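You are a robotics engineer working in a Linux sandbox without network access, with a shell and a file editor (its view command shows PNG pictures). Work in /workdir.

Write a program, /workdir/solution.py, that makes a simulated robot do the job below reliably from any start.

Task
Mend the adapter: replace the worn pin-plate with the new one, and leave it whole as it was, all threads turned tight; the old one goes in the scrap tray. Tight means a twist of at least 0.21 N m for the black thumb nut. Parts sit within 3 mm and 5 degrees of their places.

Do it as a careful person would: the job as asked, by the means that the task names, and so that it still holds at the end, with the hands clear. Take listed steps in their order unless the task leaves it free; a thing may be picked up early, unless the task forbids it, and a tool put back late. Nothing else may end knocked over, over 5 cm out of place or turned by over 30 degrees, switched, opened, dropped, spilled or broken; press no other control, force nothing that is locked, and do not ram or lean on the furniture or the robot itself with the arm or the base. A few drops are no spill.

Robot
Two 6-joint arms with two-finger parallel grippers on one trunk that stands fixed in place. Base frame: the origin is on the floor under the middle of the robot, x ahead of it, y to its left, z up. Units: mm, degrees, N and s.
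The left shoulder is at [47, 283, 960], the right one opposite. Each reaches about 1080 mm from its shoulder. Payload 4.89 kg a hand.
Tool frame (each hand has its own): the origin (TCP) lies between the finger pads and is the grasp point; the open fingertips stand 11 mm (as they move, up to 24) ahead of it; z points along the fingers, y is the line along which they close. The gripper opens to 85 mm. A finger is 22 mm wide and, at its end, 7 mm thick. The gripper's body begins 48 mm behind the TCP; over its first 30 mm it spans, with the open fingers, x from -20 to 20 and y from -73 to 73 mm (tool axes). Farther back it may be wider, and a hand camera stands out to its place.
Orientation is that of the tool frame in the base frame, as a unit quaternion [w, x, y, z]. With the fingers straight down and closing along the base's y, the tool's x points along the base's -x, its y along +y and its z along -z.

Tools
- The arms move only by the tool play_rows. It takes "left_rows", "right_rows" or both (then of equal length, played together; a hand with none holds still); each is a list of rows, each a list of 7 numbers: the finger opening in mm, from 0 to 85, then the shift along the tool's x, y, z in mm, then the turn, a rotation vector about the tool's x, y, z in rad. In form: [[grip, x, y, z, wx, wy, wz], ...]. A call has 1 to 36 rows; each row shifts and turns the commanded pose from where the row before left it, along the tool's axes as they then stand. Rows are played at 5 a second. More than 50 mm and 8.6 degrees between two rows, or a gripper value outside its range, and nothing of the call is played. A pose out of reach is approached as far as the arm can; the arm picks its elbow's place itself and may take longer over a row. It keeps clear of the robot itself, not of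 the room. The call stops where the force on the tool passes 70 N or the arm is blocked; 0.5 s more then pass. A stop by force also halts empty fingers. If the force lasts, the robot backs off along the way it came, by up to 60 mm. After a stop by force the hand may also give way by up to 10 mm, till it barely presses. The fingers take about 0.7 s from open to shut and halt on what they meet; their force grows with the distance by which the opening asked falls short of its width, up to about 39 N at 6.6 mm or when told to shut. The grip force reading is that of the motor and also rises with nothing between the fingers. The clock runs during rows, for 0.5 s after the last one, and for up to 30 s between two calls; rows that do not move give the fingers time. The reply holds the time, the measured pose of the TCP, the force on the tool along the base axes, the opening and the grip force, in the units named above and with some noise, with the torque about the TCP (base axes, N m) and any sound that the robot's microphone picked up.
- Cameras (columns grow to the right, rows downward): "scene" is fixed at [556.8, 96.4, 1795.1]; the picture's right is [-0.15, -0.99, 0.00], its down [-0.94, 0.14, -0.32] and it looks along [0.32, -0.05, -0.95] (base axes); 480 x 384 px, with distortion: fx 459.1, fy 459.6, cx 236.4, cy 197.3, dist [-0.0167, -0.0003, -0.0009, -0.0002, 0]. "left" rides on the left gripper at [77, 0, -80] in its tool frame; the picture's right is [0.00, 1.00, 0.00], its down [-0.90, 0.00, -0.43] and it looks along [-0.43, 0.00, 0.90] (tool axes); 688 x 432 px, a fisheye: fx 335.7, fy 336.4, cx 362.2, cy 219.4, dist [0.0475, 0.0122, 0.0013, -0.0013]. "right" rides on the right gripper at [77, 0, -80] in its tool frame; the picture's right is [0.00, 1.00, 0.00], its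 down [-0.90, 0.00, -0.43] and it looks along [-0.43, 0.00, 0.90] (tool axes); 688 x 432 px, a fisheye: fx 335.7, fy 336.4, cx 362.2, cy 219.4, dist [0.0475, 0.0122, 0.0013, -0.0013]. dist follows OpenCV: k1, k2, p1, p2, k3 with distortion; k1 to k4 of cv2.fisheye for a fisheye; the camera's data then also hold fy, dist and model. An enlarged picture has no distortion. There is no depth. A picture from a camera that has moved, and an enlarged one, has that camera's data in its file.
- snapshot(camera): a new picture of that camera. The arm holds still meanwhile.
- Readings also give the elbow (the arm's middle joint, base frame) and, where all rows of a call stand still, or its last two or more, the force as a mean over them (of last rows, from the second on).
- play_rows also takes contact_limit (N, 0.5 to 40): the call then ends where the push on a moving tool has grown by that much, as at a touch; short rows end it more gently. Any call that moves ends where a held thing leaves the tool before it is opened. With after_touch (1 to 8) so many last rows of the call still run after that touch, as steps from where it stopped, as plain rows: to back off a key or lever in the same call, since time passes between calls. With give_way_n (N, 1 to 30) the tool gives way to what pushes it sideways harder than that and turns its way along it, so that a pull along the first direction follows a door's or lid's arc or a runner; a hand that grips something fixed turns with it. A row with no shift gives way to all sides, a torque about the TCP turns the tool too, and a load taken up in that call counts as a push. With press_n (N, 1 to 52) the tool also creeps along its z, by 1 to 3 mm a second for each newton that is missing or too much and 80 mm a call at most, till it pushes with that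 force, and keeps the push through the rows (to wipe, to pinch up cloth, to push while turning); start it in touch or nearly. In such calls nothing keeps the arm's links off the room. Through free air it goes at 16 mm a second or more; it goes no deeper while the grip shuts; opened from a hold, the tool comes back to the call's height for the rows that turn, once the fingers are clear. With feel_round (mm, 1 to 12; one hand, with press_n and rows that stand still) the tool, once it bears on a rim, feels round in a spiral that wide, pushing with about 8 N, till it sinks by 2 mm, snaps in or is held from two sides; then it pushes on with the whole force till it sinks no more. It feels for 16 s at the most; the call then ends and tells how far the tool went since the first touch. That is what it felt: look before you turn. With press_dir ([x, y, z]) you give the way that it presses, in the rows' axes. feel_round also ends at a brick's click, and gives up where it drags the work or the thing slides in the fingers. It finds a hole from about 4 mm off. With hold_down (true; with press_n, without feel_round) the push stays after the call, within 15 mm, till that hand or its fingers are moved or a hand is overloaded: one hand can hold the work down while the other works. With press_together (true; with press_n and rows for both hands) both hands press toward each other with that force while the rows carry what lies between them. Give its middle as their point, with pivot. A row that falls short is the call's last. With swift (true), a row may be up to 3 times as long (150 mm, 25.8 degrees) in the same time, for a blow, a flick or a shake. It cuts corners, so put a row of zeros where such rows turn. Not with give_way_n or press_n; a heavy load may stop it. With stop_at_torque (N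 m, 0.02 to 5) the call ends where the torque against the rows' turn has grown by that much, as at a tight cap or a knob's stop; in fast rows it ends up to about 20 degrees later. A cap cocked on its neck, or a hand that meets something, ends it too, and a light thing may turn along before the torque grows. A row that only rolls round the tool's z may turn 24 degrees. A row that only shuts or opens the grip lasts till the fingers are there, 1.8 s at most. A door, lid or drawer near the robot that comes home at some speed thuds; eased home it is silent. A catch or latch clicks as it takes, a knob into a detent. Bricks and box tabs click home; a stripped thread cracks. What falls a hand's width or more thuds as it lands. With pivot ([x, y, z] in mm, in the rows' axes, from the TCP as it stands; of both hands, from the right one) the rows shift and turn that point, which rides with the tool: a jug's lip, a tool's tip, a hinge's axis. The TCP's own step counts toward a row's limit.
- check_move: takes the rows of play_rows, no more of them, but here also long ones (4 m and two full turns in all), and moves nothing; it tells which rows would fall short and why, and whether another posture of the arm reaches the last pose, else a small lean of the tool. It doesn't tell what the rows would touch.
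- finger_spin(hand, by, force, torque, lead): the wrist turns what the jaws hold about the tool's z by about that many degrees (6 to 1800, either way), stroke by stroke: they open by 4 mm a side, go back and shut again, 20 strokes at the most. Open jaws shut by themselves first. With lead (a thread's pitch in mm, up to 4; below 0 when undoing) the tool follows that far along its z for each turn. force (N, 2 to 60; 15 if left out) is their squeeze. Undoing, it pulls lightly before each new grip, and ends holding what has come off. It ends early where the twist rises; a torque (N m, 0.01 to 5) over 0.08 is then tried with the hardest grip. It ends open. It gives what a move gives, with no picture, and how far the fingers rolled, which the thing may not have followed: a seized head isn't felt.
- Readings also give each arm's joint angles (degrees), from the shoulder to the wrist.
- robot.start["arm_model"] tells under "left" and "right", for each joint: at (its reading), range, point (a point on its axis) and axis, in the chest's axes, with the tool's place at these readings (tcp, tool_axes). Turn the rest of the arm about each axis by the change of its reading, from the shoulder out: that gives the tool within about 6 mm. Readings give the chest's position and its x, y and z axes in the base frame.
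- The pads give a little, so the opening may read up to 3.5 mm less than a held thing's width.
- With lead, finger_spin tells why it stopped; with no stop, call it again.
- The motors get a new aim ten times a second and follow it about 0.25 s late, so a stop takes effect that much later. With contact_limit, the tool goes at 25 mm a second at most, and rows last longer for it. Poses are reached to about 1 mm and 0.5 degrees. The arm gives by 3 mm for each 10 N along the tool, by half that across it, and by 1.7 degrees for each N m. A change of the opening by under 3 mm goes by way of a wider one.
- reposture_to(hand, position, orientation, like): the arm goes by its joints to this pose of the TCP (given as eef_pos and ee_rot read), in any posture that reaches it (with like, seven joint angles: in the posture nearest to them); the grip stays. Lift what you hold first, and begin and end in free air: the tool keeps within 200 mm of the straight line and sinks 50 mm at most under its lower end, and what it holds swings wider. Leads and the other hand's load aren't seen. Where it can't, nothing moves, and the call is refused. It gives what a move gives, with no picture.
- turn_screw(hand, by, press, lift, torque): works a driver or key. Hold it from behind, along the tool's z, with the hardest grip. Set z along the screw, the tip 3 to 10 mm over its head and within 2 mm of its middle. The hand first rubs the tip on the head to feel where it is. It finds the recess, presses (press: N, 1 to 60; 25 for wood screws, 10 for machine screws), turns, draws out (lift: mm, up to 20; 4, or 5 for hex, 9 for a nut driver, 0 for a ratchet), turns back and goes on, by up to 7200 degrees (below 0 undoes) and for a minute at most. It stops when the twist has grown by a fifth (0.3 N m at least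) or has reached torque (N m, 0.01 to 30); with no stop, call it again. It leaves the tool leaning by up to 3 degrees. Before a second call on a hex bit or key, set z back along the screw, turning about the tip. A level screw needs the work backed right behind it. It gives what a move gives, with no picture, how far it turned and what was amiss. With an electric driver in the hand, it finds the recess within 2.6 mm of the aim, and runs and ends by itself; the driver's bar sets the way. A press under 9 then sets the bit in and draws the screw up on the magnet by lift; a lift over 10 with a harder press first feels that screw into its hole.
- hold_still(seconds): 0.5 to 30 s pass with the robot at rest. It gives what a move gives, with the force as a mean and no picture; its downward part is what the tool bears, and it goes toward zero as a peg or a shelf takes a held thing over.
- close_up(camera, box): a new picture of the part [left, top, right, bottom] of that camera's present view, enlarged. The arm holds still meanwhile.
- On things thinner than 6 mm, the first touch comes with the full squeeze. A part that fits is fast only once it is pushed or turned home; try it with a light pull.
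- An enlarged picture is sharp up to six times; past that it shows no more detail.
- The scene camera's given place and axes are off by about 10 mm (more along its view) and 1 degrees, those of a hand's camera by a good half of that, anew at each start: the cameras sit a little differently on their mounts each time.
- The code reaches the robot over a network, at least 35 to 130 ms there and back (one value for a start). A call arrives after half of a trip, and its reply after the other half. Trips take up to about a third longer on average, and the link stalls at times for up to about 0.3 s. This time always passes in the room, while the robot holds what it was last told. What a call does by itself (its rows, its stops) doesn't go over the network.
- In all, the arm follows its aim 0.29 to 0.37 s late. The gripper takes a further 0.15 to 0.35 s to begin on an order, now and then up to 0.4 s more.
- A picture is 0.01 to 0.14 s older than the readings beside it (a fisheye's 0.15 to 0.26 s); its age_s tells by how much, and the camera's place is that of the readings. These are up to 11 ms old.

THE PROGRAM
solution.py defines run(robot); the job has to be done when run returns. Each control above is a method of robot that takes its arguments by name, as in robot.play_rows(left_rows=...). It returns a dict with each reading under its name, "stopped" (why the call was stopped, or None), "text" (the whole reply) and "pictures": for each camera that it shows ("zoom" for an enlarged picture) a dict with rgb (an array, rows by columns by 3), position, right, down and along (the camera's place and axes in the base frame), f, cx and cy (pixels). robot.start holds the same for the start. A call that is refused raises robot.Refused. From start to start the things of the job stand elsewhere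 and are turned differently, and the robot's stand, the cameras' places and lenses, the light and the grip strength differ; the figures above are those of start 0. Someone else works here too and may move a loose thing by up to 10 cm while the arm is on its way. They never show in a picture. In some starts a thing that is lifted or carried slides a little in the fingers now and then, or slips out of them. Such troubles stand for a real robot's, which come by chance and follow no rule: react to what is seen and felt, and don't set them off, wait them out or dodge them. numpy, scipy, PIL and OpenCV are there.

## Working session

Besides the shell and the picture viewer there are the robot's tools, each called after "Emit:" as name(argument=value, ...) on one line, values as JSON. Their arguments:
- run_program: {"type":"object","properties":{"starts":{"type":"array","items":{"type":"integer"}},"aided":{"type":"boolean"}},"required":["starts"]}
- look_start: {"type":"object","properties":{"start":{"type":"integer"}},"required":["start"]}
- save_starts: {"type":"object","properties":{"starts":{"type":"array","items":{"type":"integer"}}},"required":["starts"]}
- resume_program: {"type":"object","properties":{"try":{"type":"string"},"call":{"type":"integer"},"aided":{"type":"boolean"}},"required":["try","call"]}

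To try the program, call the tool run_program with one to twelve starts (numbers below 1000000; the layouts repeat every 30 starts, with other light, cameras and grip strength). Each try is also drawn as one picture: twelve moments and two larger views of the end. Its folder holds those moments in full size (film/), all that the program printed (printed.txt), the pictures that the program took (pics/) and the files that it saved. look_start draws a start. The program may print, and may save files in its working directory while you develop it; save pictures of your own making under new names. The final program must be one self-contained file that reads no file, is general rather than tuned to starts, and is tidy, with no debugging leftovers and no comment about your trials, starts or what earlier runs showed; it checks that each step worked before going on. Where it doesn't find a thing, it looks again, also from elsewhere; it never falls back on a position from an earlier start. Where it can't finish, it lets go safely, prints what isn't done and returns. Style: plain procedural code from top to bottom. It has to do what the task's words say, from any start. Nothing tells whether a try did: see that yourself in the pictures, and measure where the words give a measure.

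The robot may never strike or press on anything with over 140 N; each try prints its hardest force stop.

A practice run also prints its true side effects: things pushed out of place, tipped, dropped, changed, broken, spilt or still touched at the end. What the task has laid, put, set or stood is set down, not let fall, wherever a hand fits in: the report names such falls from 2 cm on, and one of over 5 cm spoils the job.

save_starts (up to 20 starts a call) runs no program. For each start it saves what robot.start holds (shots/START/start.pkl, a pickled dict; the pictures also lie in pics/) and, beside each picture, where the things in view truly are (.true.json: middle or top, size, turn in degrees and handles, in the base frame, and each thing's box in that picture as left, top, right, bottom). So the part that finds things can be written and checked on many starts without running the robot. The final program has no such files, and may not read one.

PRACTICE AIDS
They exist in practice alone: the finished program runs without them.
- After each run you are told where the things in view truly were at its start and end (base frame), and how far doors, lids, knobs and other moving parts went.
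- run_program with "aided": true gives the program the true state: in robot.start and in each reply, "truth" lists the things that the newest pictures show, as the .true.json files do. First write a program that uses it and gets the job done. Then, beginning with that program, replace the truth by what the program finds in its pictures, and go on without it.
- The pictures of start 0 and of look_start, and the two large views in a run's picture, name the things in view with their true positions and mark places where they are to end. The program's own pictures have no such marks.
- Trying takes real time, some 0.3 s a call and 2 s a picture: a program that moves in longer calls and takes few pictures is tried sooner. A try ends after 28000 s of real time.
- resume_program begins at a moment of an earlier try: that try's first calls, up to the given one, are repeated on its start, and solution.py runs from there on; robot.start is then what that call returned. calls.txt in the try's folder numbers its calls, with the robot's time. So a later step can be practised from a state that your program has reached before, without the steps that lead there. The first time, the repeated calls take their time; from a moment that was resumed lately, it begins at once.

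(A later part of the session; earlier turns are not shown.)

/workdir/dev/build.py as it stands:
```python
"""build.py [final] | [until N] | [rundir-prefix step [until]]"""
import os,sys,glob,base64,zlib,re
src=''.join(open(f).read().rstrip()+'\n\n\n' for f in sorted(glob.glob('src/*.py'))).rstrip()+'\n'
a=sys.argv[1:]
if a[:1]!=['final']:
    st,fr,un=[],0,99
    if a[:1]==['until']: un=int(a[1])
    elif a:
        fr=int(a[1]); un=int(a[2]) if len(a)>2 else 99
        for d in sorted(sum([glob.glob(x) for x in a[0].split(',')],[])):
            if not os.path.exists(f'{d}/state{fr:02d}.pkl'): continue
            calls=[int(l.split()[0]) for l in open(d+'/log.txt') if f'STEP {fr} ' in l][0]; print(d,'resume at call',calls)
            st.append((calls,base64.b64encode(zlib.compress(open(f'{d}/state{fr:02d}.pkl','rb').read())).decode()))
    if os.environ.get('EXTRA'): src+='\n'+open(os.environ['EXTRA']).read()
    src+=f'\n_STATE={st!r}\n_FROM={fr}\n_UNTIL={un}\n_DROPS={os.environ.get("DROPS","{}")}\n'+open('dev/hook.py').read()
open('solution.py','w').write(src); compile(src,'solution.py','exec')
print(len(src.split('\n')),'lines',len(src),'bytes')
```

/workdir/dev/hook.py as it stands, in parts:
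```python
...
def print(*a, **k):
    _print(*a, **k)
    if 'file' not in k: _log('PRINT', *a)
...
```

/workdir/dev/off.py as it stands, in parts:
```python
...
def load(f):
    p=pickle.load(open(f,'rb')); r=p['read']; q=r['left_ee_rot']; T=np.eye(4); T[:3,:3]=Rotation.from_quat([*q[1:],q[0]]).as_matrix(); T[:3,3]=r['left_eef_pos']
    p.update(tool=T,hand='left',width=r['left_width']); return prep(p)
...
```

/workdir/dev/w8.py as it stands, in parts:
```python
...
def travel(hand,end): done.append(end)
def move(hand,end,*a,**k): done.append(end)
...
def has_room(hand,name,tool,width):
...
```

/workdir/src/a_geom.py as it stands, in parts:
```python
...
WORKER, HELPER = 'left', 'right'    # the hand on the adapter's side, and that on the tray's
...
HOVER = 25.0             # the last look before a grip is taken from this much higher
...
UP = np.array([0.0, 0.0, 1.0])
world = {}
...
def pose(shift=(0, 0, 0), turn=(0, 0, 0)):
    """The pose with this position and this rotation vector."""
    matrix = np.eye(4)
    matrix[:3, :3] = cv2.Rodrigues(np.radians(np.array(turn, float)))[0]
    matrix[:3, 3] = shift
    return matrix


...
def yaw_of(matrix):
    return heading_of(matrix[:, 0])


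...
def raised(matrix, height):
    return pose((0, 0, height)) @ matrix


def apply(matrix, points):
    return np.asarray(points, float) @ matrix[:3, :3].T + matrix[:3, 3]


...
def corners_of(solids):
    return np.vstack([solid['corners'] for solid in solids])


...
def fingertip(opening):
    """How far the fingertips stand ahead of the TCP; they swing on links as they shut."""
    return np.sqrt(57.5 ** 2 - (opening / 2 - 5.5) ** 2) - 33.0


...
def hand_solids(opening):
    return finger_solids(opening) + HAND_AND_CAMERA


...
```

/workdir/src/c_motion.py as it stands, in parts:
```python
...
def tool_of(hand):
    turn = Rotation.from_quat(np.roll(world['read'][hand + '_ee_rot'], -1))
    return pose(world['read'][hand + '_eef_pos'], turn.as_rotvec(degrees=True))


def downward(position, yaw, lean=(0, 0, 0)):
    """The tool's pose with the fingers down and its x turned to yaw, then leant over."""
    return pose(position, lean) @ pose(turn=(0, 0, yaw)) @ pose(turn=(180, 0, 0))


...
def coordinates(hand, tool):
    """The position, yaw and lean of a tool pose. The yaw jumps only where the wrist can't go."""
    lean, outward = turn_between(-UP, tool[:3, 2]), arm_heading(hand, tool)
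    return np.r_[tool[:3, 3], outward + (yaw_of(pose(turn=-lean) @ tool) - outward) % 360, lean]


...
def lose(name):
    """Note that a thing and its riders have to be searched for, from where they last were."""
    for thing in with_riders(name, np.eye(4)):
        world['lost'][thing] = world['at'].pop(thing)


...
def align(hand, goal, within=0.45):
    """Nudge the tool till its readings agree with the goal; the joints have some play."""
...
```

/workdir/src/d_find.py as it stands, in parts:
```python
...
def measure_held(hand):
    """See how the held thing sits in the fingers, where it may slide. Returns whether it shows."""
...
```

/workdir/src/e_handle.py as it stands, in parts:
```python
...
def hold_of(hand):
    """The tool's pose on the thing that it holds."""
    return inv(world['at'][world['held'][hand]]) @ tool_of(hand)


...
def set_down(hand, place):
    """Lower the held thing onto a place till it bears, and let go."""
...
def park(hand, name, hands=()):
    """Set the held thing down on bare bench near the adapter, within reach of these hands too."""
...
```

```bash
cd /workdir && cat > dev/extra6.py <<'E'
def _probes():
    b=world['at']['base'][:3,3]; out=[]
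    for x,yaw,lean,way in ((-180,90,(0,0,0),1),(0,90,(0,0,0),1),(60,270,(-45,0,0),1),(-120,270,(-60,0,0),1),(-150,270,(-30,0,0),1),(0,300,(-38,-22,0),1),(330,180,(0,-30,0),0),(380,200,(0,-40,0),0)):
        last=None
        for s in range(0,600,2):
            T=downward(b+((x,s,0) if way else (60-s,x,0)),yaw,lean)
            T=raised(T,world['bench']+28-apply(T,corners_of(hand_solids(40)))[:,2].min())
            if not has_room(WORKER,'new pin-plate',T,29):
                if last is not None: break
            else: last=T
        if last is not None and last[0,3]>b[0]-260: out.append(last)
    return out
_survey0=survey
def survey():
    _survey0(); h=WORKER; n='new pin-plate'; world['grip'][h]=40
    for T in _probes():
        try: travel(h,T); align(h,T,1.2)
        except Trouble as t: print('probe',t)
    b=world['at']['base'][:3,3]; ok=[]
    def put0(hand,name):
        place=min([pose(b+(-80,410,0),y*UP) for y in (0,180)],key=lambda w:abs(yaw_of(w@hold_of(h))%360-180))
        travel(h,raised(place,40)@hold_of(h)); measure_held(h); set_down(h,place); ok.append(1)
    bring(h,n,put0,lambda name:bool(ok))
    world['grip'][h]=0
    start=downward(b+(-80,410-25-16,3),270)@pose(-fingertip(0)*UP)
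    travel(h,raised(start,HOVER)); move(h,start,3,contact_limit=4); move(h,pose((0,75+(b[1]-55)/6,0))@start,2,contact_limit=12)
    move(h,raised(tool_of(h),80)); lose(n)
    done=[]
    def put(hand,name): park(hand,name); done.append(1)
    bring(h,n,put,lambda name:bool(done))
_bring0=bring
def bring(*a):
    global range
    import builtins
    range=lambda *x: builtins.range(5) if x==(14,) else builtins.range(*x)
    _bring0(*a)
E
cat > dev/w9.py <<'E'
exec(open('dev/off.py').read())
exec(open('dev/extra6.py').read())
for f in ('runs/036_start2/state02.pkl','runs/036_start10/state02.pkl','runs/036_start16/state02.pkl'):
    world.update(pickle.load(open(f,'rb')))
    for T in _probes(): print(coordinates('left',T).round(),end=' ')
    print()
E
python dev/w9.py && EXTRA=dev/extra6.py python dev/build.py until 1
```

```text
[655. 507. 791.  90.  -0.  -0.   0.] [835. 495. 791.  90.  -0.  -0.   0.] [895. 319. 792. 270. -45.   0.   0.] [715. 287. 789. 270. -60.   0.   0.] [685. 383. 794. 270. -30.   0.   0.] [835. 353. 793. 300. -38. -22.   0.] [755. 385. 794. 180.   0. -30.   0.] [809. 435. 800. 200.   0. -40.   0.] 
[655. 693. 790.  90.  -0.  -0.   0.] [835. 671. 790.  90.  -0.  -0.   0.] [895. 491. 792. 270. -45.   0.   0.] [715. 459. 789. 270. -60.   0.   0.] [685. 565. 793. 270. -30.   0.   0.] [835. 535. 792. 300. -38. -22.   0.] [755. 535. 793. 180.   0. -30.   0.] [825. 585. 799. 200.   0. -40.   0.] 
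[705. 565. 791.  90.  -0.  -0.   0.] [885. 551. 791.  90.  -0.  -0.   0.] [945. 375. 792. 270. -45.   0.   0.] [765. 343. 789. 270. -60.   0.   0.] [735. 439. 793. 270. -30.   0.   0.] [885. 411. 792. 300. -38. -22.   0.] [809. 435. 793. 180.   0. -30.   0.] [869. 485. 799. 200.   0. -40.   0.] 
1758 lines 79149 bytes
```

Emit:
run_program(starts=[2,10,16], aided=true)

```text
start 2: the program ran to its end; ended at 256 s after 107 calls; force stops 0; side effects: none; picture: runs/038_start2/film.png
truly, at the start (base frame, mm): pin-plate middle [821.0, 242.0, 751.0], turned 88.0 degrees; white guide plate middle [835.0, 55.0, 811.0], turned -90.0 degrees; green reference board middle [835.0, 55.0, 819.0], turned -90.0 degrees; red hold-down bridge middle [835.0, 55.0, 828.0], turned -90.0 degrees; black thumb nut middle [835.0, 111.0, 852.0], turned -90.0 degrees; black thumb nut middle [835.0, -1.0, 852.0], turned -90.0 degrees; worn pin-plate middle [835.0, 55.0, 801.0], turned -90.0 degrees; scrap tray top [845.0, -255.0, 744.0], turned -90.0 degrees; white weighing cup middle [360.0, 660.0, 930.0], turned 0.0 degrees
truly, at the end (base frame, mm): pin-plate middle [804.0, 268.0, 751.0], turned 90.0 degrees; white guide plate middle [835.0, 55.0, 811.0], turned -90.0 degrees; green reference board middle [835.0, 55.0, 819.0], turned -90.0 degrees; red hold-down bridge middle [835.0, 55.0, 828.0], turned -90.0 degrees; black thumb nut middle [835.0, 111.0, 852.0], turned -90.0 degrees; black thumb nut middle [835.0, -1.0, 852.0], turned -90.0 degrees; worn pin-plate middle [835.0, 55.0, 801.0], turned -90.0 degrees; scrap tray top [845.0, -255.0, 744.0], turned -90.0 degrees; adapter base middle [833.0, 55.0, 798.0], turned -90.0 degrees; carton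 of heat sleeves middle [1125.0, 375.0, 762.0], turned -88.0 degrees; adapter leaflet middle [1059.0, 18.0, 873.0], turned -81.0 degrees; carton of cable ties middle [1115.0, 535.0, 765.0], turned -87.0 degrees; carton of report cards middle [1225.0, 425.0, 770.0], turned -90.0 degrees
Trying again: the fingers cannot get at the new pin-plate.

start 10: the program ran to its end; ended at 258 s after 107 calls; force stops 0; side effects: none; picture: runs/038_start10/film.png
truly, at the start (base frame, mm): pin-plate middle [733.0, 504.0, 751.0], turned 99.0 degrees; white guide plate middle [835.0, 205.0, 811.0], turned -90.0 degrees; green reference board middle [835.0, 205.0, 819.0], turned -90.0 degrees; red hold-down bridge middle [835.0, 205.0, 828.0], turned -90.0 degrees; black thumb nut middle [835.0, 261.0, 852.0], turned -90.0 degrees; black thumb nut middle [835.0, 149.0, 852.0], turned -90.0 degrees; worn pin-plate middle [835.0, 205.0, 801.0], turned -90.0 degrees; scrap tray top [845.0, -105.0, 744.0], turned -90.0 degrees; scrap tray middle [845.0, -105.0, 757.0], turned -90.0 degrees
truly, at the end (base frame, mm): pin-plate middle [805.0, 415.0, 751.0], turned 90.0 degrees; white guide plate middle [835.0, 205.0, 811.0], turned -90.0 degrees; green reference board middle [835.0, 205.0, 819.0], turned -90.0 degrees; red hold-down bridge middle [835.0, 205.0, 828.0], turned -90.0 degrees; black thumb nut middle [835.0, 261.0, 852.0], turned -90.0 degrees; black thumb nut middle [835.0, 149.0, 852.0], turned -90.0 degrees; worn pin-plate middle [835.0, 205.0, 801.0], turned -90.0 degrees; scrap tray top [845.0, -105.0, 744.0], turned -90.0 degrees; adapter base middle [833.0, 205.0, 798.0], turned -90.0 degrees; carton of heat sleeves middle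 [1125.0, 525.0, 762.0], turned -88.0 degrees; carton of cable ties middle [1115.0, 685.0, 765.0], turned -87.0 degrees; adapter leaflet middle [1132.0, 158.0, 873.0], turned -86.0 degrees; carton of report cards middle [1225.0, 575.0, 770.0], turned -90.0 degrees
Trying again: the fingers cannot get at the new pin-plate.

start 16: the program ran to its end; ended at 257 s after 102 calls; force stops 0; side effects: none; picture: runs/038_start16/film.png
truly, at the start (base frame, mm): pin-plate middle [780.0, 167.0, 751.0], turned 88.0 degrees; white guide plate middle [885.0, 105.0, 811.0], turned -90.0 degrees; green reference board middle [885.0, 105.0, 819.0], turned -90.0 degrees; red hold-down bridge middle [885.0, 105.0, 828.0], turned -90.0 degrees; black thumb nut middle [885.0, 161.0, 852.0], turned -90.0 degrees; black thumb nut middle [885.0, 49.0, 852.0], turned -90.0 degrees; worn pin-plate middle [885.0, 105.0, 801.0], turned -90.0 degrees; scrap tray top [895.0, -205.0, 744.0], turned -90.0 degrees; white weighing cup middle [410.0, 710.0, 930.0], turned 0.0 degrees
truly, at the end (base frame, mm): pin-plate middle [855.0, 315.0, 751.0], turned 90.0 degrees; white guide plate middle [885.0, 105.0, 811.0], turned -90.0 degrees; green reference board middle [885.0, 105.0, 819.0], turned -90.0 degrees; red hold-down bridge middle [885.0, 105.0, 828.0], turned -90.0 degrees; black thumb nut middle [885.0, 161.0, 852.0], turned -90.0 degrees; black thumb nut middle [885.0, 49.0, 852.0], turned -90.0 degrees; worn pin-plate middle [885.0, 105.0, 801.0], turned -90.0 degrees; scrap tray top [895.0, -205.0, 744.0], turned -90.0 degrees; adapter base middle [883.0, 105.0, 798.0], turned -90.0 degrees; carton of heat sleeves middle [1175.0, 425.0, 762.0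], turned -88.0 degrees; adapter leaflet middle [1157.0, 116.0, 873.0], turned -106.0 degrees; carton of cable ties middle [1165.0, 585.0, 765.0], turned -87.0 degrees; carton of report cards middle [1275.0, 475.0, 770.0], turned -90.0 degrees
Trying again: the fingers cannot get at the new pin-plate.
```

```bash
cd /workdir && grep -c leant runs/038*/log.txt runs/037*/log.txt; for r in 2 10 16; do echo == $r; grep -E "push_free|EXAMINE|PRINT|END|leant|hardest" runs/038_start$r/log.txt | sed 's/  */ /g' | cut -c1-190; done; python dev/build.py final; awk 'length>100' solution.py; python -m pyflakes solution.py 2>&1 | head; diff dev/final_v6.py solution.py
```

```text
runs/038_start10/log.txt:0
runs/038_start16/log.txt:0
runs/038_start2/log.txt:0
runs/037_start10/log.txt:0
runs/037_start14/log.txt:0
runs/037_start23/log.txt:0
runs/037_start29/log.txt:0
runs/037_start4/log.txt:0
== 2
 74 168.5 EXAMINE 009 new pin-plate [754.86 465.1 ] True [753.07 535.02 748.36] yaw 0 tilt 0 e 0.72 ([754.0, 535.0, 751.0], 180.0, 0) 10s
 75 186.2 travel push_free l 21 [692.6, 570.9, 794.0] [269.4 24.8 0. ] q 71.3 F [-0.4, 1.0, -0.8] Mz -0.04 w 0.0
 76 189.1 move push_free l 11 [689.3, 571.0, 768.6] [270.6 24.9 0.5] q 72.3 F [0.7, -1.0, 0.7] Mz 0.03 w 0.0
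 77 196.8 move push_free l 35 [689.5, 505.8, 771.3] [270.2 25. -0.1] q 78.4 F [-0.7, -0.2, 0.3] Mz -0.03 w 0.0
 78 198.5 move push_free l 5 [688.0, 505.5, 795.9] [270.2 25. -0.1] q 78.4 F [0.0, -0.6, -0.2] Mz -0.03 w 0.0
 78 198.5 PRINT Trying again: the fingers cannot get at the new pin-plate.
 90 213.8 EXAMINE 015 new pin-plate [753.39 534.99] True [760.7 509.29 748.05] yaw 27 tilt 0 e 0.78 ([762.0, 509.0, 751.0], -153.0, 0) 10s
 107 256.3 END wall 381
== 10
 72 166.3 EXAMINE 009 new pin-plate [754.94 614.96] True [754.19 712.13 747.23] yaw -0 tilt 0 e 0.71 ([755.0, 712.0, 751.0], 180.0, 0) 10s
 73 183.7 travel push_free l 20 [692.3, 754.2, 790.2] [270. 15.1 0.2] q 54.6 F [-0.3, 0.3, -0.2] Mz -0.02 w 0.0
 74 186.4 move push_free l 10 [691.6, 748.4, 772.5] [270.1 14.8 -0.3] q 54.9 F [0.0, -0.7, -0.4] Mz 0.01 w 0.0
 75 194.1 move push_free l 35 [691.7, 683.1, 768.6] [270. 15.1 0.2] q 59.9 F [-1.3, -0.7, 0.4] Mz -0.01 w 0.0
 76 195.8 move push_free l 5 [692.2, 682.8, 794.3] [270. 15.1 0.2] q 59.9 F [-0.5, -0.4, -0.9] Mz 0.01 w 0.0
 76 195.8 PRINT Trying again: the fingers cannot get at the new pin-plate.
 88 210.9 EXAMINE 015 new pin-plate [754.33 712.16] True [761.99 682.88 747.43] yaw 28 tilt 0 e 0.76 ([763.0, 683.0, 751.0], -152.0, 0) 10s
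 107 258.4 END wall 372
== 16
 70 169.2 EXAMINE 009 new pin-plate [804.89 514.98] True [803.93 593.47 747.15] yaw 0 tilt 0 e 0.65 ([805.0, 594.0, 751.0], -180.0, 0) 10s
 71 186.8 travel push_free l 21 [740.8, 631.2, 792.5] [270.4 25. -0.2] q 68.1 F [0.6, -0.5, 0.0] Mz 0.03 w 0.1
 72 189.6 move push_free l 10 [739.9, 629.2, 769.4] [270.3 25.2 0.2] q 68.3 F [0.8, 0.5, 0.5] Mz 0.02 w 0.1
 73 197.3 move push_free l 35 [739.1, 564.4, 768.0] [269.8 24.6 0.2] q 73.5 F [-0.5, 0.4, 0.4] Mz -0.01 w 0.1
 74 199.1 move push_free l 5 [739.8, 565.1, 793.8] [269.8 24.6 0.2] q 73.5 F [-0.2, 0.7, 0.1] Mz 0.01 w 0.1
 74 199.1 PRINT Trying again: the fingers cannot get at the new pin-plate.
 86 214.9 EXAMINE 015 new pin-plate [803.95 593.53] True [812.05 567.6 747.18] yaw 28 tilt 0 e 0.77 ([813.0, 568.0, 751.0], -152.0, 0) 10s
 102 256.9 END wall 384
1620 lines 70897 bytes
python3.13: No module named pyflakes
38a39,40
> CABINET = 590.0          # from the adapter to the cabinet at its left
> SIDE_BENCH = (-370, 430, 170)   # from the adapter to the top corner of the next bench
532a535,540
> def remoteness(hand, places):
>     """How far these places lie beyond the hand's easy reach, or beyond the work room's sides."""
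>     aside = np.abs(places[..., 1] - world['at']['base'][1, 3])
>     return np.maximum(stretch(hand, places), aside - WORK_ROOM)
> 
> 
578a587,595
> def clears_furniture(hand, wrist):
>     """Whether the forearm, from its raised elbow to this joint, keeps off the furniture."""
>     span = wrist - shoulder_of(hand)
>     bend = np.sqrt(max(ARM_LENGTH ** 2 - span @ span, 0)) * unit(np.cross(span, np.cross(UP, span)))
>     forearm = np.linspace(wrist, wrist + (bend - span) / 2, 12) - world['at']['base'][:3, 3]
>     gaps = norm(np.maximum((forearm - SIDE_BENCH) * (1, -1, 1), 0), axis=1)
>     return min(gaps.min(), CABINET - forearm[:, 1].max()) > 80
> 
> 
580c597
<     """Whether the arm can take this pose at a thing, with the wrist and the open hand clear.
---
>     """Whether the arm can take this pose at a thing, with forearm, wrist and open hand clear.
590a608
>             and clears_furniture(hand, joints[1])
896d913
<     free &= np.abs(MAP[..., 1] - world['at']['base'][1, 3]) < WORK_ROOM
898c915
<         free &= stretch(hand, MAP) < 0
---
>         free &= remoteness(hand, MAP) < 0
1149,1151c1166,1170
< def push_free(hand, name):
<     """With the sides of the shut fingers, push a loose thing away from what hems it in."""
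<     points, near = points_of(name, world['at'][name]), obstacles(name)
---
> def strokes_on(points, way):
>     """Lines of poses on which the shut fingers push these points that way.
> 
>     The hand is upright, leans aside, or leans over the points to draw them in from afar.
>     """
1153,1154c1172,1185
<     near = KDTree(near[near[:, 2] > foot[2] + 5])
<     if is_mounted(name) or near.query(points)[0].min() > 60:
---
>     for (aside, over), yaw in product(((0, 0), (30, 0), (-30, 0), (0, 15), (0, 25)), (0, 180)):
>         behind = (points - foot) @ (way - np.tan(np.radians(over)) * UP)
>         tip = foot + way * (behind.min() - 16) + (3 + (abs(aside) + over) / 10) * UP
>         lean = aside * way + over * np.cross(UP, way)
>         start = downward(tip, heading_of(way) + yaw, lean) @ pose(-fingertip(0) * UP)
>         yield [pose(length * way) @ start for length in (0, 22, 44, 66)]
> 
> 
> def push_free(hand, name):
>     """Push a loose thing away from what hems it in, or draw in one end of it if it is far off."""
>     at, near = world['at'][name], obstacles(name)
>     points, middle = points_of(name, at), apply(at, middle_of(name))[:2]
>     near, far = KDTree(near[near[:, 2] > points[:, 2].min() + 5]), remoteness(hand, middle)
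>     if is_mounted(name) or near.query(points)[0].min() > 60 and far < 30:
1156,1171c1187,1203
<     ways = [pose(turn=(yaw_of(world['at'][name]) + yaw) * UP)[:3, 0] for yaw in range(0, 360, 90)]
<     ways.sort(key=lambda way: -near.query(points + 40 * way)[0].mean())
<     for way, lean, yaw in product(ways, (0, 30, -30), (0, 180)):
<         along = (points - foot) @ way
<         column, row = (((foot + way * (along.max() + 70))[:2] - MAP[0, 0]) / CELL).astype(int)
<         tip = foot + way * (along.min() - 16) + (3 + abs(lean) / 10) * UP
<         start = downward(tip, heading_of(way) + yaw, lean * way) @ pose(-fingertip(0) * UP)
<         stroke = [pose(length * way) @ start for length in (0, 22, 44, 66)]
<         if (world['bare'][row:row + 4, column:column + 4].any()
<                 and all(has_room(hand, name, tool, -FINGER_PLAY) for tool in stroke)):
<             world['grip'][hand] = 0
<             travel(hand, raised(start, clear_height(hand, name, start)))
<             if not move(hand, start, 3, contact_limit=4):
<                 move(hand, stroke[-1], 2, contact_limit=12)
<             move(hand, raised(tool_of(hand), HOVER), 10)
<             return
---
>     if far > 30:
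>         along = points[:, :2] @ at[:2, 0] * np.sign(at[:2, 0] @ (shoulder_of(hand)[:2] - middle))
>         points = points[along > along.max() - 28]
>     ways = [pose(turn=(yaw_of(at) + yaw) * UP)[:3, 0] for yaw in range(0, 360, 90)]
>     ways = [way for way in ways if remoteness(hand, middle + 50 * way[:2]) < max(far - 20, 30)]
>     for way in sorted(ways, key=lambda way: -near.query(points + 40 * way)[0].mean()):
>         ahead = ((points[:, :2] - middle) @ way[:2]).max() + 70
>         column, row = ((middle + ahead * way[:2] - MAP[0, 0]) / CELL).astype(int)
>         for stroke in strokes_on(points, way):
>             if (world['bare'][row:row + 4, column:column + 4].any()
>                     and all(has_room(hand, name, tool, -FINGER_PLAY) for tool in stroke)):
>                 world['grip'][hand] = 0
>                 travel(hand, raised(stroke[0], clear_height(hand, name, stroke[0])))
>                 if not move(hand, stroke[0], 3, contact_limit=4):
>                     move(hand, stroke[-1], 2, contact_limit=12)
>                 move(hand, raised(tool_of(hand), HOVER), 10)
>                 return
1283c1315,1318
<     """Where the held thing can be set down and taken again: its cell, turn and margin, or None."""
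---
>     """Where the held thing can be set down and taken again: its cell, turn and margin, or None.
> 
>     Places well within reach come first, as the thing may be moved while it lies there.
>     """
1285a1321
>     cost = norm(MAP - near, axis=2) + 3 * np.maximum(remoteness(hand, MAP) + 50, 0)
1294c1330
<         for cell in np.argwhere(free)[np.argsort(norm(MAP[free] - near, axis=1))][:6000:100]:
---
>         for cell in np.argwhere(free)[np.argsort(cost[free])][:6000:100]:
```

```bash
cd /workdir && cp solution.py dev/final_v7.py && cp -r src src_v7 && grep -c "_G\[" solution.py
```

```text
0
```

Emit:
run_program(starts=[75,76,77,78,79,80,81,82,83,84,85,86])

```text
start 75: the program ran to its end; ended at 1091 s after 513 calls; force stops 0; side effects: none; picture: runs/039_start75/film.png
truly, at the start (base frame, mm): pin-plate middle [866.0, 326.0, 751.0], turned -106.0 degrees; white guide plate middle [835.0, 105.0, 811.0], turned -90.0 degrees; green reference board middle [835.0, 105.0, 819.0], turned -90.0 degrees; red hold-down bridge middle [835.0, 105.0, 828.0], turned -90.0 degrees; black thumb nut middle [835.0, 161.0, 852.0], turned -90.0 degrees; black thumb nut middle [835.0, 49.0, 852.0], turned -90.0 degrees; worn pin-plate middle [835.0, 105.0, 801.0], turned -90.0 degrees; scrap tray top [845.0, -205.0, 744.0], turned -90.0 degrees; white weighing cup middle [360.0, 710.0, 930.0], turned 0.0 degrees; scrap tray middle [845.0, -205.0, 757.0], turned -90.0 degrees
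truly, at the end (base frame, mm): pin-plate middle [835.0, 105.0, 801.0], turned -90.0 degrees; white guide plate middle [835.0, 105.0, 811.0], turned -89.0 degrees; green reference board middle [835.0, 105.0, 819.0], turned -89.0 degrees; red hold-down bridge middle [835.0, 106.0, 828.0], turned -90.0 degrees; black thumb nut middle [835.0, 161.0, 852.0], turned -142.0 degrees; black thumb nut middle [835.0, 49.0, 852.0], turned -57.0 degrees; worn pin-plate middle [844.0, -206.0, 755.0], turned -90.0 degrees; scrap tray top [845.0, -205.0, 744.0], turned -90.0 degrees
Trying again: the bridge has slipped out of the fingers.
The second nut takes 0.39 N m.
The first nut has not gone on; it is gripped anew.
The first nut takes 0.38 N m.
Trying again: the worn pin-plate has slipped out of the fingers.
The adapter is mended and tight, and the worn pin-plate is in the scrap tray.

start 76: the program ran to its end; ended at 901 s after 435 calls; force stops 0; side effects: none; picture: runs/039_start76/film.png
truly, at the start (base frame, mm): pin-plate middle [780.0, 167.0, 751.0], turned 88.0 degrees; white guide plate middle [885.0, 105.0, 811.0], turned -90.0 degrees; green reference board middle [885.0, 105.0, 819.0], turned -90.0 degrees; red hold-down bridge middle [885.0, 105.0, 828.0], turned -90.0 degrees; black thumb nut middle [885.0, 161.0, 852.0], turned -90.0 degrees; black thumb nut middle [885.0, 49.0, 852.0], turned -90.0 degrees; worn pin-plate middle [885.0, 105.0, 801.0], turned -90.0 degrees; scrap tray top [895.0, -205.0, 744.0], turned -90.0 degrees; white weighing cup middle [410.0, 710.0, 930.0], turned 0.0 degrees
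truly, at the end (base frame, mm): pin-plate middle [885.0, 105.0, 801.0], turned -90.0 degrees; white guide plate middle [884.0, 106.0, 811.0], turned -90.0 degrees; green reference board middle [884.0, 106.0, 819.0], turned -90.0 degrees; red hold-down bridge middle [885.0, 105.0, 828.0], turned -90.0 degrees; black thumb nut middle [885.0, 161.0, 852.0], turned -41.0 degrees; black thumb nut middle [885.0, 49.0, 852.0], turned -44.0 degrees; worn pin-plate middle [894.0, -204.0, 755.0], turned -90.0 degrees; scrap tray top [895.0, -205.0, 744.0], turned -90.0 degrees
The second nut takes 0.39 N m.
The first nut takes 0.36 N m.
The adapter is mended and tight, and the worn pin-plate is in the scrap tray.

start 77: the program ran to its end; ended at 890 s after 403 calls; force stops 0; side effects: none; picture: runs/039_start77/film.png
truly, at the start (base frame, mm): pin-plate middle [803.0, 296.0, 751.0], turned -167.0 degrees; white guide plate middle [835.0, 155.0, 811.0], turned -90.0 degrees; green reference board middle [835.0, 155.0, 819.0], turned -90.0 degrees; red hold-down bridge middle [835.0, 155.0, 828.0], turned -90.0 degrees; black thumb nut middle [835.0, 211.0, 852.0], turned -90.0 degrees; black thumb nut middle [835.0, 99.0, 852.0], turned -90.0 degrees; worn pin-plate middle [835.0, 155.0, 801.0], turned -90.0 degrees; scrap tray top [845.0, -155.0, 744.0], turned -90.0 degrees; scrap tray middle [845.0, -155.0, 757.0], turned -90.0 degrees
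truly, at the end (base frame, mm): pin-plate middle [836.0, 154.0, 801.0], turned -90.0 degrees; white guide plate middle [835.0, 154.0, 811.0], turned -90.0 degrees; green reference board middle [836.0, 154.0, 819.0], turned -90.0 degrees; red hold-down bridge middle [835.0, 156.0, 828.0], turned -89.0 degrees; black thumb nut middle [835.0, 211.0, 852.0], turned -43.0 degrees; black thumb nut middle [835.0, 99.0, 852.0], turned -43.0 degrees; worn pin-plate middle [845.0, -155.0, 755.0], turned -90.0 degrees; scrap tray top [845.0, -155.0, 744.0], turned -90.0 degrees
The second nut takes 0.37 N m.
The first nut takes 0.35 N m.
The adapter is mended and tight, and the worn pin-plate is in the scrap tray.

start 78: the program ran to its end; ended at 852 s after 414 calls; force stops 0; side effects: none; picture: runs/039_start78/film.png
truly, at the start (base frame, mm): pin-plate middle [971.0, 299.0, 751.0], turned 131.0 degrees; white guide plate middle [885.0, 105.0, 811.0], turned -90.0 degrees; green reference board middle [885.0, 105.0, 819.0], turned -90.0 degrees; red hold-down bridge middle [885.0, 105.0, 828.0], turned -90.0 degrees; black thumb nut middle [885.0, 161.0, 852.0], turned -90.0 degrees; black thumb nut middle [885.0, 49.0, 852.0], turned -90.0 degrees; worn pin-plate middle [885.0, 105.0, 801.0], turned -90.0 degrees; scrap tray top [895.0, -205.0, 744.0], turned -90.0 degrees; scrap tray middle [895.0, -205.0, 757.0], turned -90.0 degrees
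truly, at the end (base frame, mm): pin-plate middle [885.0, 106.0, 801.0], turned -90.0 degrees; white guide plate middle [885.0, 105.0, 811.0], turned -90.0 degrees; green reference board middle [885.0, 105.0, 819.0], turned -90.0 degrees; red hold-down bridge middle [885.0, 105.0, 828.0], turned -90.0 degrees; black thumb nut middle [885.0, 161.0, 852.0], turned -49.0 degrees; black thumb nut middle [885.0, 49.0, 852.0], turned -45.0 degrees; worn pin-plate middle [897.0, -203.0, 755.0], turned -90.0 degrees; scrap tray top [895.0, -205.0, 744.0], turned -90.0 degrees
The second nut takes 0.36 N m.
The first nut takes 0.40 N m.
The adapter is mended and tight, and the worn pin-plate is in the scrap tray.

start 79: the program ran to its end; ended at 849 s after 412 calls; force stops 0; side effects: none; picture: runs/039_start79/film.png
truly, at the start (base frame, mm): pin-plate middle [847.0, 318.0, 751.0], turned -8.0 degrees; white guide plate middle [885.0, 155.0, 811.0], turned -90.0 degrees; green reference board middle [885.0, 155.0, 819.0], turned -90.0 degrees; red hold-down bridge middle [885.0, 155.0, 828.0], turned -90.0 degrees; black thumb nut middle [885.0, 211.0, 852.0], turned -90.0 degrees; black thumb nut middle [885.0, 99.0, 852.0], turned -90.0 degrees; worn pin-plate middle [885.0, 155.0, 801.0], turned -90.0 degrees; scrap tray top [895.0, -155.0, 744.0], turned -90.0 degrees; white weighing cup middle [410.0, 760.0, 930.0], turned 0.0 degrees
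truly, at the end (base frame, mm): pin-plate middle [885.0, 155.0, 801.0], turned -90.0 degrees; white guide plate middle [885.0, 155.0, 811.0], turned -91.0 degrees; green reference board middle [885.0, 155.0, 819.0], turned -91.0 degrees; red hold-down bridge middle [885.0, 155.0, 828.0], turned -90.0 degrees; black thumb nut middle [885.0, 211.0, 852.0], turned -46.0 degrees; black thumb nut middle [885.0, 99.0, 852.0], turned -40.0 degrees; worn pin-plate middle [896.0, -155.0, 755.0], turned -90.0 degrees; scrap tray top [895.0, -155.0, 744.0], turned -90.0 degrees
The second nut takes 0.38 N m.
The first nut takes 0.35 N m.
The adapter is mended and tight, and the worn pin-plate is in the scrap tray.

start 80: the program ran to its end; ended at 855 s after 414 calls; force stops 0; side effects: none; picture: runs/039_start80/film.png
truly, at the start (base frame, mm): pin-plate middle [961.0, 332.0, 751.0], turned 23.0 degrees; white guide plate middle [885.0, 105.0, 811.0], turned -90.0 degrees; green reference board middle [885.0, 105.0, 819.0], turned -90.0 degrees; red hold-down bridge middle [885.0, 105.0, 828.0], turned -90.0 degrees; black thumb nut middle [885.0, 161.0, 852.0], turned -90.0 degrees; black thumb nut middle [885.0, 49.0, 852.0], turned -90.0 degrees; worn pin-plate middle [885.0, 105.0, 801.0], turned -90.0 degrees; scrap tray top [895.0, -205.0, 744.0], turned -90.0 degrees; white weighing cup middle [410.0, 710.0, 930.0], turned 0.0 degrees
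truly, at the end (base frame, mm): pin-plate middle [885.0, 105.0, 801.0], turned -90.0 degrees; white guide plate middle [885.0, 105.0, 811.0], turned -89.0 degrees; green reference board middle [885.0, 105.0, 819.0], turned -89.0 degrees; red hold-down bridge middle [885.0, 105.0, 828.0], turned -89.0 degrees; black thumb nut middle [885.0, 161.0, 852.0], turned -48.0 degrees; black thumb nut middle [885.0, 49.0, 852.0], turned -58.0 degrees; worn pin-plate middle [896.0, -206.0, 755.0], turned -90.0 degrees; scrap tray top [895.0, -205.0, 744.0], turned -90.0 degrees
The second nut takes 0.35 N m.
The first nut takes 0.38 N m.
The adapter is mended and tight, and the worn pin-plate is in the scrap tray.

start 81: the program ran to its end; ended at 918 s after 425 calls; force stops 0; side effects: none; picture: runs/039_start81/film.png
truly, at the start (base frame, mm): pin-plate middle [815.0, 344.0, 751.0], turned -50.0 degrees; white guide plate middle [885.0, 105.0, 811.0], turned -90.0 degrees; green reference board middle [885.0, 105.0, 819.0], turned -90.0 degrees; red hold-down bridge middle [885.0, 105.0, 828.0], turned -90.0 degrees; black thumb nut middle [885.0, 161.0, 852.0], turned -90.0 degrees; black thumb nut middle [885.0, 49.0, 852.0], turned -90.0 degrees; worn pin-plate middle [885.0, 105.0, 801.0], turned -90.0 degrees; scrap tray top [895.0, -205.0, 744.0], turned -90.0 degrees
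truly, at the end (base frame, mm): pin-plate middle [885.0, 106.0, 801.0], turned -89.0 degrees; white guide plate middle [884.0, 106.0, 811.0], turned -89.0 degrees; green reference board middle [884.0, 105.0, 819.0], turned -89.0 degrees; red hold-down bridge middle [884.0, 105.0, 828.0], turned -90.0 degrees; black thumb nut middle [884.0, 161.0, 852.0], turned -42.0 degrees; black thumb nut middle [885.0, 49.0, 852.0], turned -56.0 degrees; worn pin-plate middle [893.0, -207.0, 755.0], turned -90.0 degrees; scrap tray top [895.0, -205.0, 744.0], turned -90.0 degrees; white weighing cup middle [410.0, 710.0, 930.0], turned 0.0 degrees
The second nut takes 0.37 N m.
The first nut takes 0.38 N m.
The adapter is mended and tight, and the worn pin-plate is in the scrap tray.

start 82: the program ran to its end; ended at 933 s after 407 calls; force stops 0; side effects: none; picture: runs/039_start82/film.png
truly, at the start (base frame, mm): pin-plate middle [871.0, 456.0, 751.0], turned 69.0 degrees; white guide plate middle [885.0, 105.0, 811.0], turned -90.0 degrees; green reference board middle [885.0, 105.0, 819.0], turned -90.0 degrees; red hold-down bridge middle [885.0, 105.0, 828.0], turned -90.0 degrees; black thumb nut middle [885.0, 161.0, 852.0], turned -90.0 degrees; black thumb nut middle [885.0, 49.0, 852.0], turned -90.0 degrees; worn pin-plate middle [885.0, 105.0, 801.0], turned -90.0 degrees; scrap tray top [895.0, -205.0, 744.0], turned -90.0 degrees; white weighing cup middle [410.0, 710.0, 930.0], turned 0.0 degrees
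truly, at the end (base frame, mm): pin-plate middle [885.0, 106.0, 801.0], turned -90.0 degrees; white guide plate middle [885.0, 106.0, 811.0], turned -90.0 degrees; green reference board middle [885.0, 106.0, 819.0], turned -90.0 degrees; red hold-down bridge middle [885.0, 106.0, 828.0], turned -89.0 degrees; black thumb nut middle [885.0, 161.0, 852.0], turned -62.0 degrees; black thumb nut middle [885.0, 49.0, 852.0], turned -41.0 degrees; worn pin-plate middle [894.0, -204.0, 755.0], turned -90.0 degrees; scrap tray top [895.0, -205.0, 744.0], turned -90.0 degrees
The second nut takes 0.38 N m.
The first nut takes 0.37 N m.
The adapter is mended and tight, and the worn pin-plate is in the scrap tray.

start 83: the program ran to its end; ended at 893 s after 424 calls; force stops 0; side effects: none; picture: runs/039_start83/film.png
truly, at the start (base frame, mm): pin-plate middle [926.0, 373.0, 751.0], turned 119.0 degrees; white guide plate middle [885.0, 105.0, 811.0], turned -90.0 degrees; green reference board middle [885.0, 105.0, 819.0], turned -90.0 degrees; red hold-down bridge middle [885.0, 105.0, 828.0], turned -90.0 degrees; black thumb nut middle [885.0, 161.0, 852.0], turned -90.0 degrees; black thumb nut middle [885.0, 49.0, 852.0], turned -90.0 degrees; worn pin-plate middle [885.0, 105.0, 801.0], turned -90.0 degrees; scrap tray top [895.0, -205.0, 744.0], turned -90.0 degrees
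truly, at the end (base frame, mm): pin-plate middle [885.0, 105.0, 801.0], turned -90.0 degrees; white guide plate middle [884.0, 105.0, 811.0], turned -90.0 degrees; green reference board middle [884.0, 105.0, 819.0], turned -90.0 degrees; red hold-down bridge middle [885.0, 106.0, 828.0], turned -90.0 degrees; black thumb nut middle [885.0, 161.0, 852.0], turned -47.0 degrees; black thumb nut middle [885.0, 49.0, 852.0], turned -46.0 degrees; worn pin-plate middle [896.0, -203.0, 755.0], turned -90.0 degrees; scrap tray top [895.0, -205.0, 744.0], turned -90.0 degrees
The second nut takes 0.41 N m.
The first nut takes 0.38 N m.
The adapter is mended and tight, and the worn pin-plate is in the scrap tray.

start 84: the program ran to its end; ended at 919 s after 442 calls; force stops 0; side effects: none; picture: runs/039_start84/film.png
truly, at the start (base frame, mm): pin-plate middle [802.0, 416.0, 751.0], turned -160.0 degrees; white guide plate middle [885.0, 105.0, 811.0], turned -90.0 degrees; green reference board middle [885.0, 105.0, 819.0], turned -90.0 degrees; red hold-down bridge middle [885.0, 105.0, 828.0], turned -90.0 degrees; black thumb nut middle [885.0, 161.0, 852.0], turned -90.0 degrees; black thumb nut middle [885.0, 49.0, 852.0], turned -90.0 degrees; worn pin-plate middle [885.0, 105.0, 801.0], turned -90.0 degrees; scrap tray top [895.0, -205.0, 744.0], turned -90.0 degrees; adapter base middle [883.0, 105.0, 798.0], turned -90.0 degrees
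truly, at the end (base frame, mm): pin-plate middle [885.0, 106.0, 801.0], turned -90.0 degrees; white guide plate middle [885.0, 105.0, 811.0], turned -90.0 degrees; green reference board middle [885.0, 105.0, 819.0], turned -90.0 degrees; red hold-down bridge middle [885.0, 105.0, 828.0], turned -90.0 degrees; black thumb nut middle [885.0, 161.0, 852.0], turned -43.0 degrees; black thumb nut middle [885.0, 49.0, 852.0], turned -45.0 degrees; worn pin-plate middle [896.0, -203.0, 755.0], turned -90.0 degrees; scrap tray top [895.0, -205.0, 744.0], turned -90.0 degrees
The second nut takes 0.40 N m.
The first nut takes 0.36 N m.
The adapter is mended and tight, and the worn pin-plate is in the scrap tray.

start 85: the program ran to its end; ended at 919 s after 438 calls; force stops 0; side effects: none; picture: runs/039_start85/film.png
truly, at the start (base frame, mm): pin-plate middle [901.0, 251.0, 751.0], turned 126.0 degrees; white guide plate middle [835.0, 55.0, 811.0], turned -90.0 degrees; green reference board middle [835.0, 55.0, 819.0], turned -90.0 degrees; red hold-down bridge middle [835.0, 55.0, 828.0], turned -90.0 degrees; black thumb nut middle [835.0, 111.0, 852.0], turned -90.0 degrees; black thumb nut middle [835.0, -1.0, 852.0], turned -90.0 degrees; worn pin-plate middle [835.0, 55.0, 801.0], turned -90.0 degrees; scrap tray top [845.0, -255.0, 744.0], turned -90.0 degrees; white weighing cup middle [360.0, 660.0, 930.0], turned 0.0 degrees
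truly, at the end (base frame, mm): pin-plate middle [835.0, 55.0, 801.0], turned -90.0 degrees; white guide plate middle [835.0, 56.0, 811.0], turned -90.0 degrees; green reference board middle [836.0, 55.0, 819.0], turned -90.0 degrees; red hold-down bridge middle [835.0, 55.0, 828.0], turned -90.0 degrees; black thumb nut middle [835.0, 111.0, 852.0], turned -53.0 degrees; black thumb nut middle [835.0, -1.0, 852.0], turned -75.0 degrees; worn pin-plate middle [845.0, -255.0, 755.0], turned -90.0 degrees; scrap tray top [845.0, -255.0, 744.0], turned -90.0 degrees
The second nut takes 0.36 N m.
The first nut takes 0.36 N m.
Trying again: the worn pin-plate has slipped out of the fingers.
The adapter is mended and tight, and the worn pin-plate is in the scrap tray.

start 86: the program ran to its end; ended at 1108 s after 498 calls; force stops 0; side effects: none; picture: runs/039_start86/film.png
truly, at the start (base frame, mm): pin-plate middle [853.0, 435.0, 751.0], turned -12.0 degrees; white guide plate middle [885.0, 105.0, 811.0], turned -90.0 degrees; green reference board middle [885.0, 105.0, 819.0], turned -90.0 degrees; red hold-down bridge middle [885.0, 105.0, 828.0], turned -90.0 degrees; black thumb nut middle [885.0, 161.0, 852.0], turned -90.0 degrees; black thumb nut middle [885.0, 49.0, 852.0], turned -90.0 degrees; worn pin-plate middle [885.0, 105.0, 801.0], turned -90.0 degrees; scrap tray top [895.0, -205.0, 744.0], turned -90.0 degrees; white weighing cup middle [410.0, 710.0, 930.0], turned 0.0 degrees; scrap tray middle [895.0, -205.0, 757.0], turned -90.0 degrees
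truly, at the end (base frame, mm): pin-plate middle [885.0, 105.0, 801.0], turned -90.0 degrees; white guide plate middle [807.0, 33.0, 767.0], turned -89.0 degrees; green reference board middle [696.0, -26.0, 747.0], turned -86.0 degrees; red hold-down bridge middle [765.0, 150.0, 756.0], turned -91.0 degrees; black thumb nut middle [854.0, 286.0, 748.0], turned -162.0 degrees; black thumb nut middle [776.0, 284.0, 748.0], turned -154.0 degrees; worn pin-plate middle [710.0, 395.0, 751.0], turned -90.0 degrees; scrap tray top [895.0, -205.0, 744.0], turned -90.0 degrees
Trying again: the guide plate has slipped out of the fingers.
Trying again: the guide plate has slipped out of the fingers.
Trying again: the fingers have met something over the board.
Trying again: the fingers have met something over the board.
Trying again: the fingers have met something over the board.
Trying again: the fingers have met something over the board.
Trying again: the fingers have met something over the board.
Trying again: the fingers have met something over the board.
Trying again: the fingers have met something over the board.
Trying again: the fingers have met something over the board.
Trying again: the fingers have met something over the board.
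Trying again: the fingers have met something over the board.
Trying again: the fingers have met something over the board.
Trying again: the fingers have met something over the board.
Stopped: the guide plate could not be put in place. Not done: fit the guide plate; fit the board; fit the bridge; fit the second nut; fit the first nut; pass the worn pin-plate to the other hand; check the adapter; put the worn pin-plate in the scrap tray
```

```bash
cd /workdir && cmp solution.py dev/final_v7.py && echo same; ls runs/039_start86 | head; ls runs/039_start86/pics | wc -l; cat runs/039_start86/printed.txt | cut -c1-300
```

```text
same
calls.txt
film
film.png
pics
printed.txt
solution.py
224
Trying again: the guide plate has slipped out of the fingers.
Trying again: the guide plate has slipped out of the fingers.
Trying again: the fingers have met something over the board.
Trying again: the fingers have met something over the board.
Trying again: the fingers have met something over the board.
Trying again: the fingers have met something over the board.
Trying again: the fingers have met something over the board.
Trying again: the fingers have met something over the board.
Trying again: the fingers have met something over the board.
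Trying again: the fingers have met something over the board.
Trying again: the fingers have met something over the board.
Trying again: the fingers have met something over the board.
Trying again: the fingers have met something over the board.
Trying again: the fingers have met something over the board.
Stopped: the guide plate could not be put in place. Not done: fit the guide plate; fit the board; fit the bridge; fit the second nut; fit the first nut; pass the worn pin-plate to the other hand; check the adapter; put the worn pin-plate in the scrap tray
```

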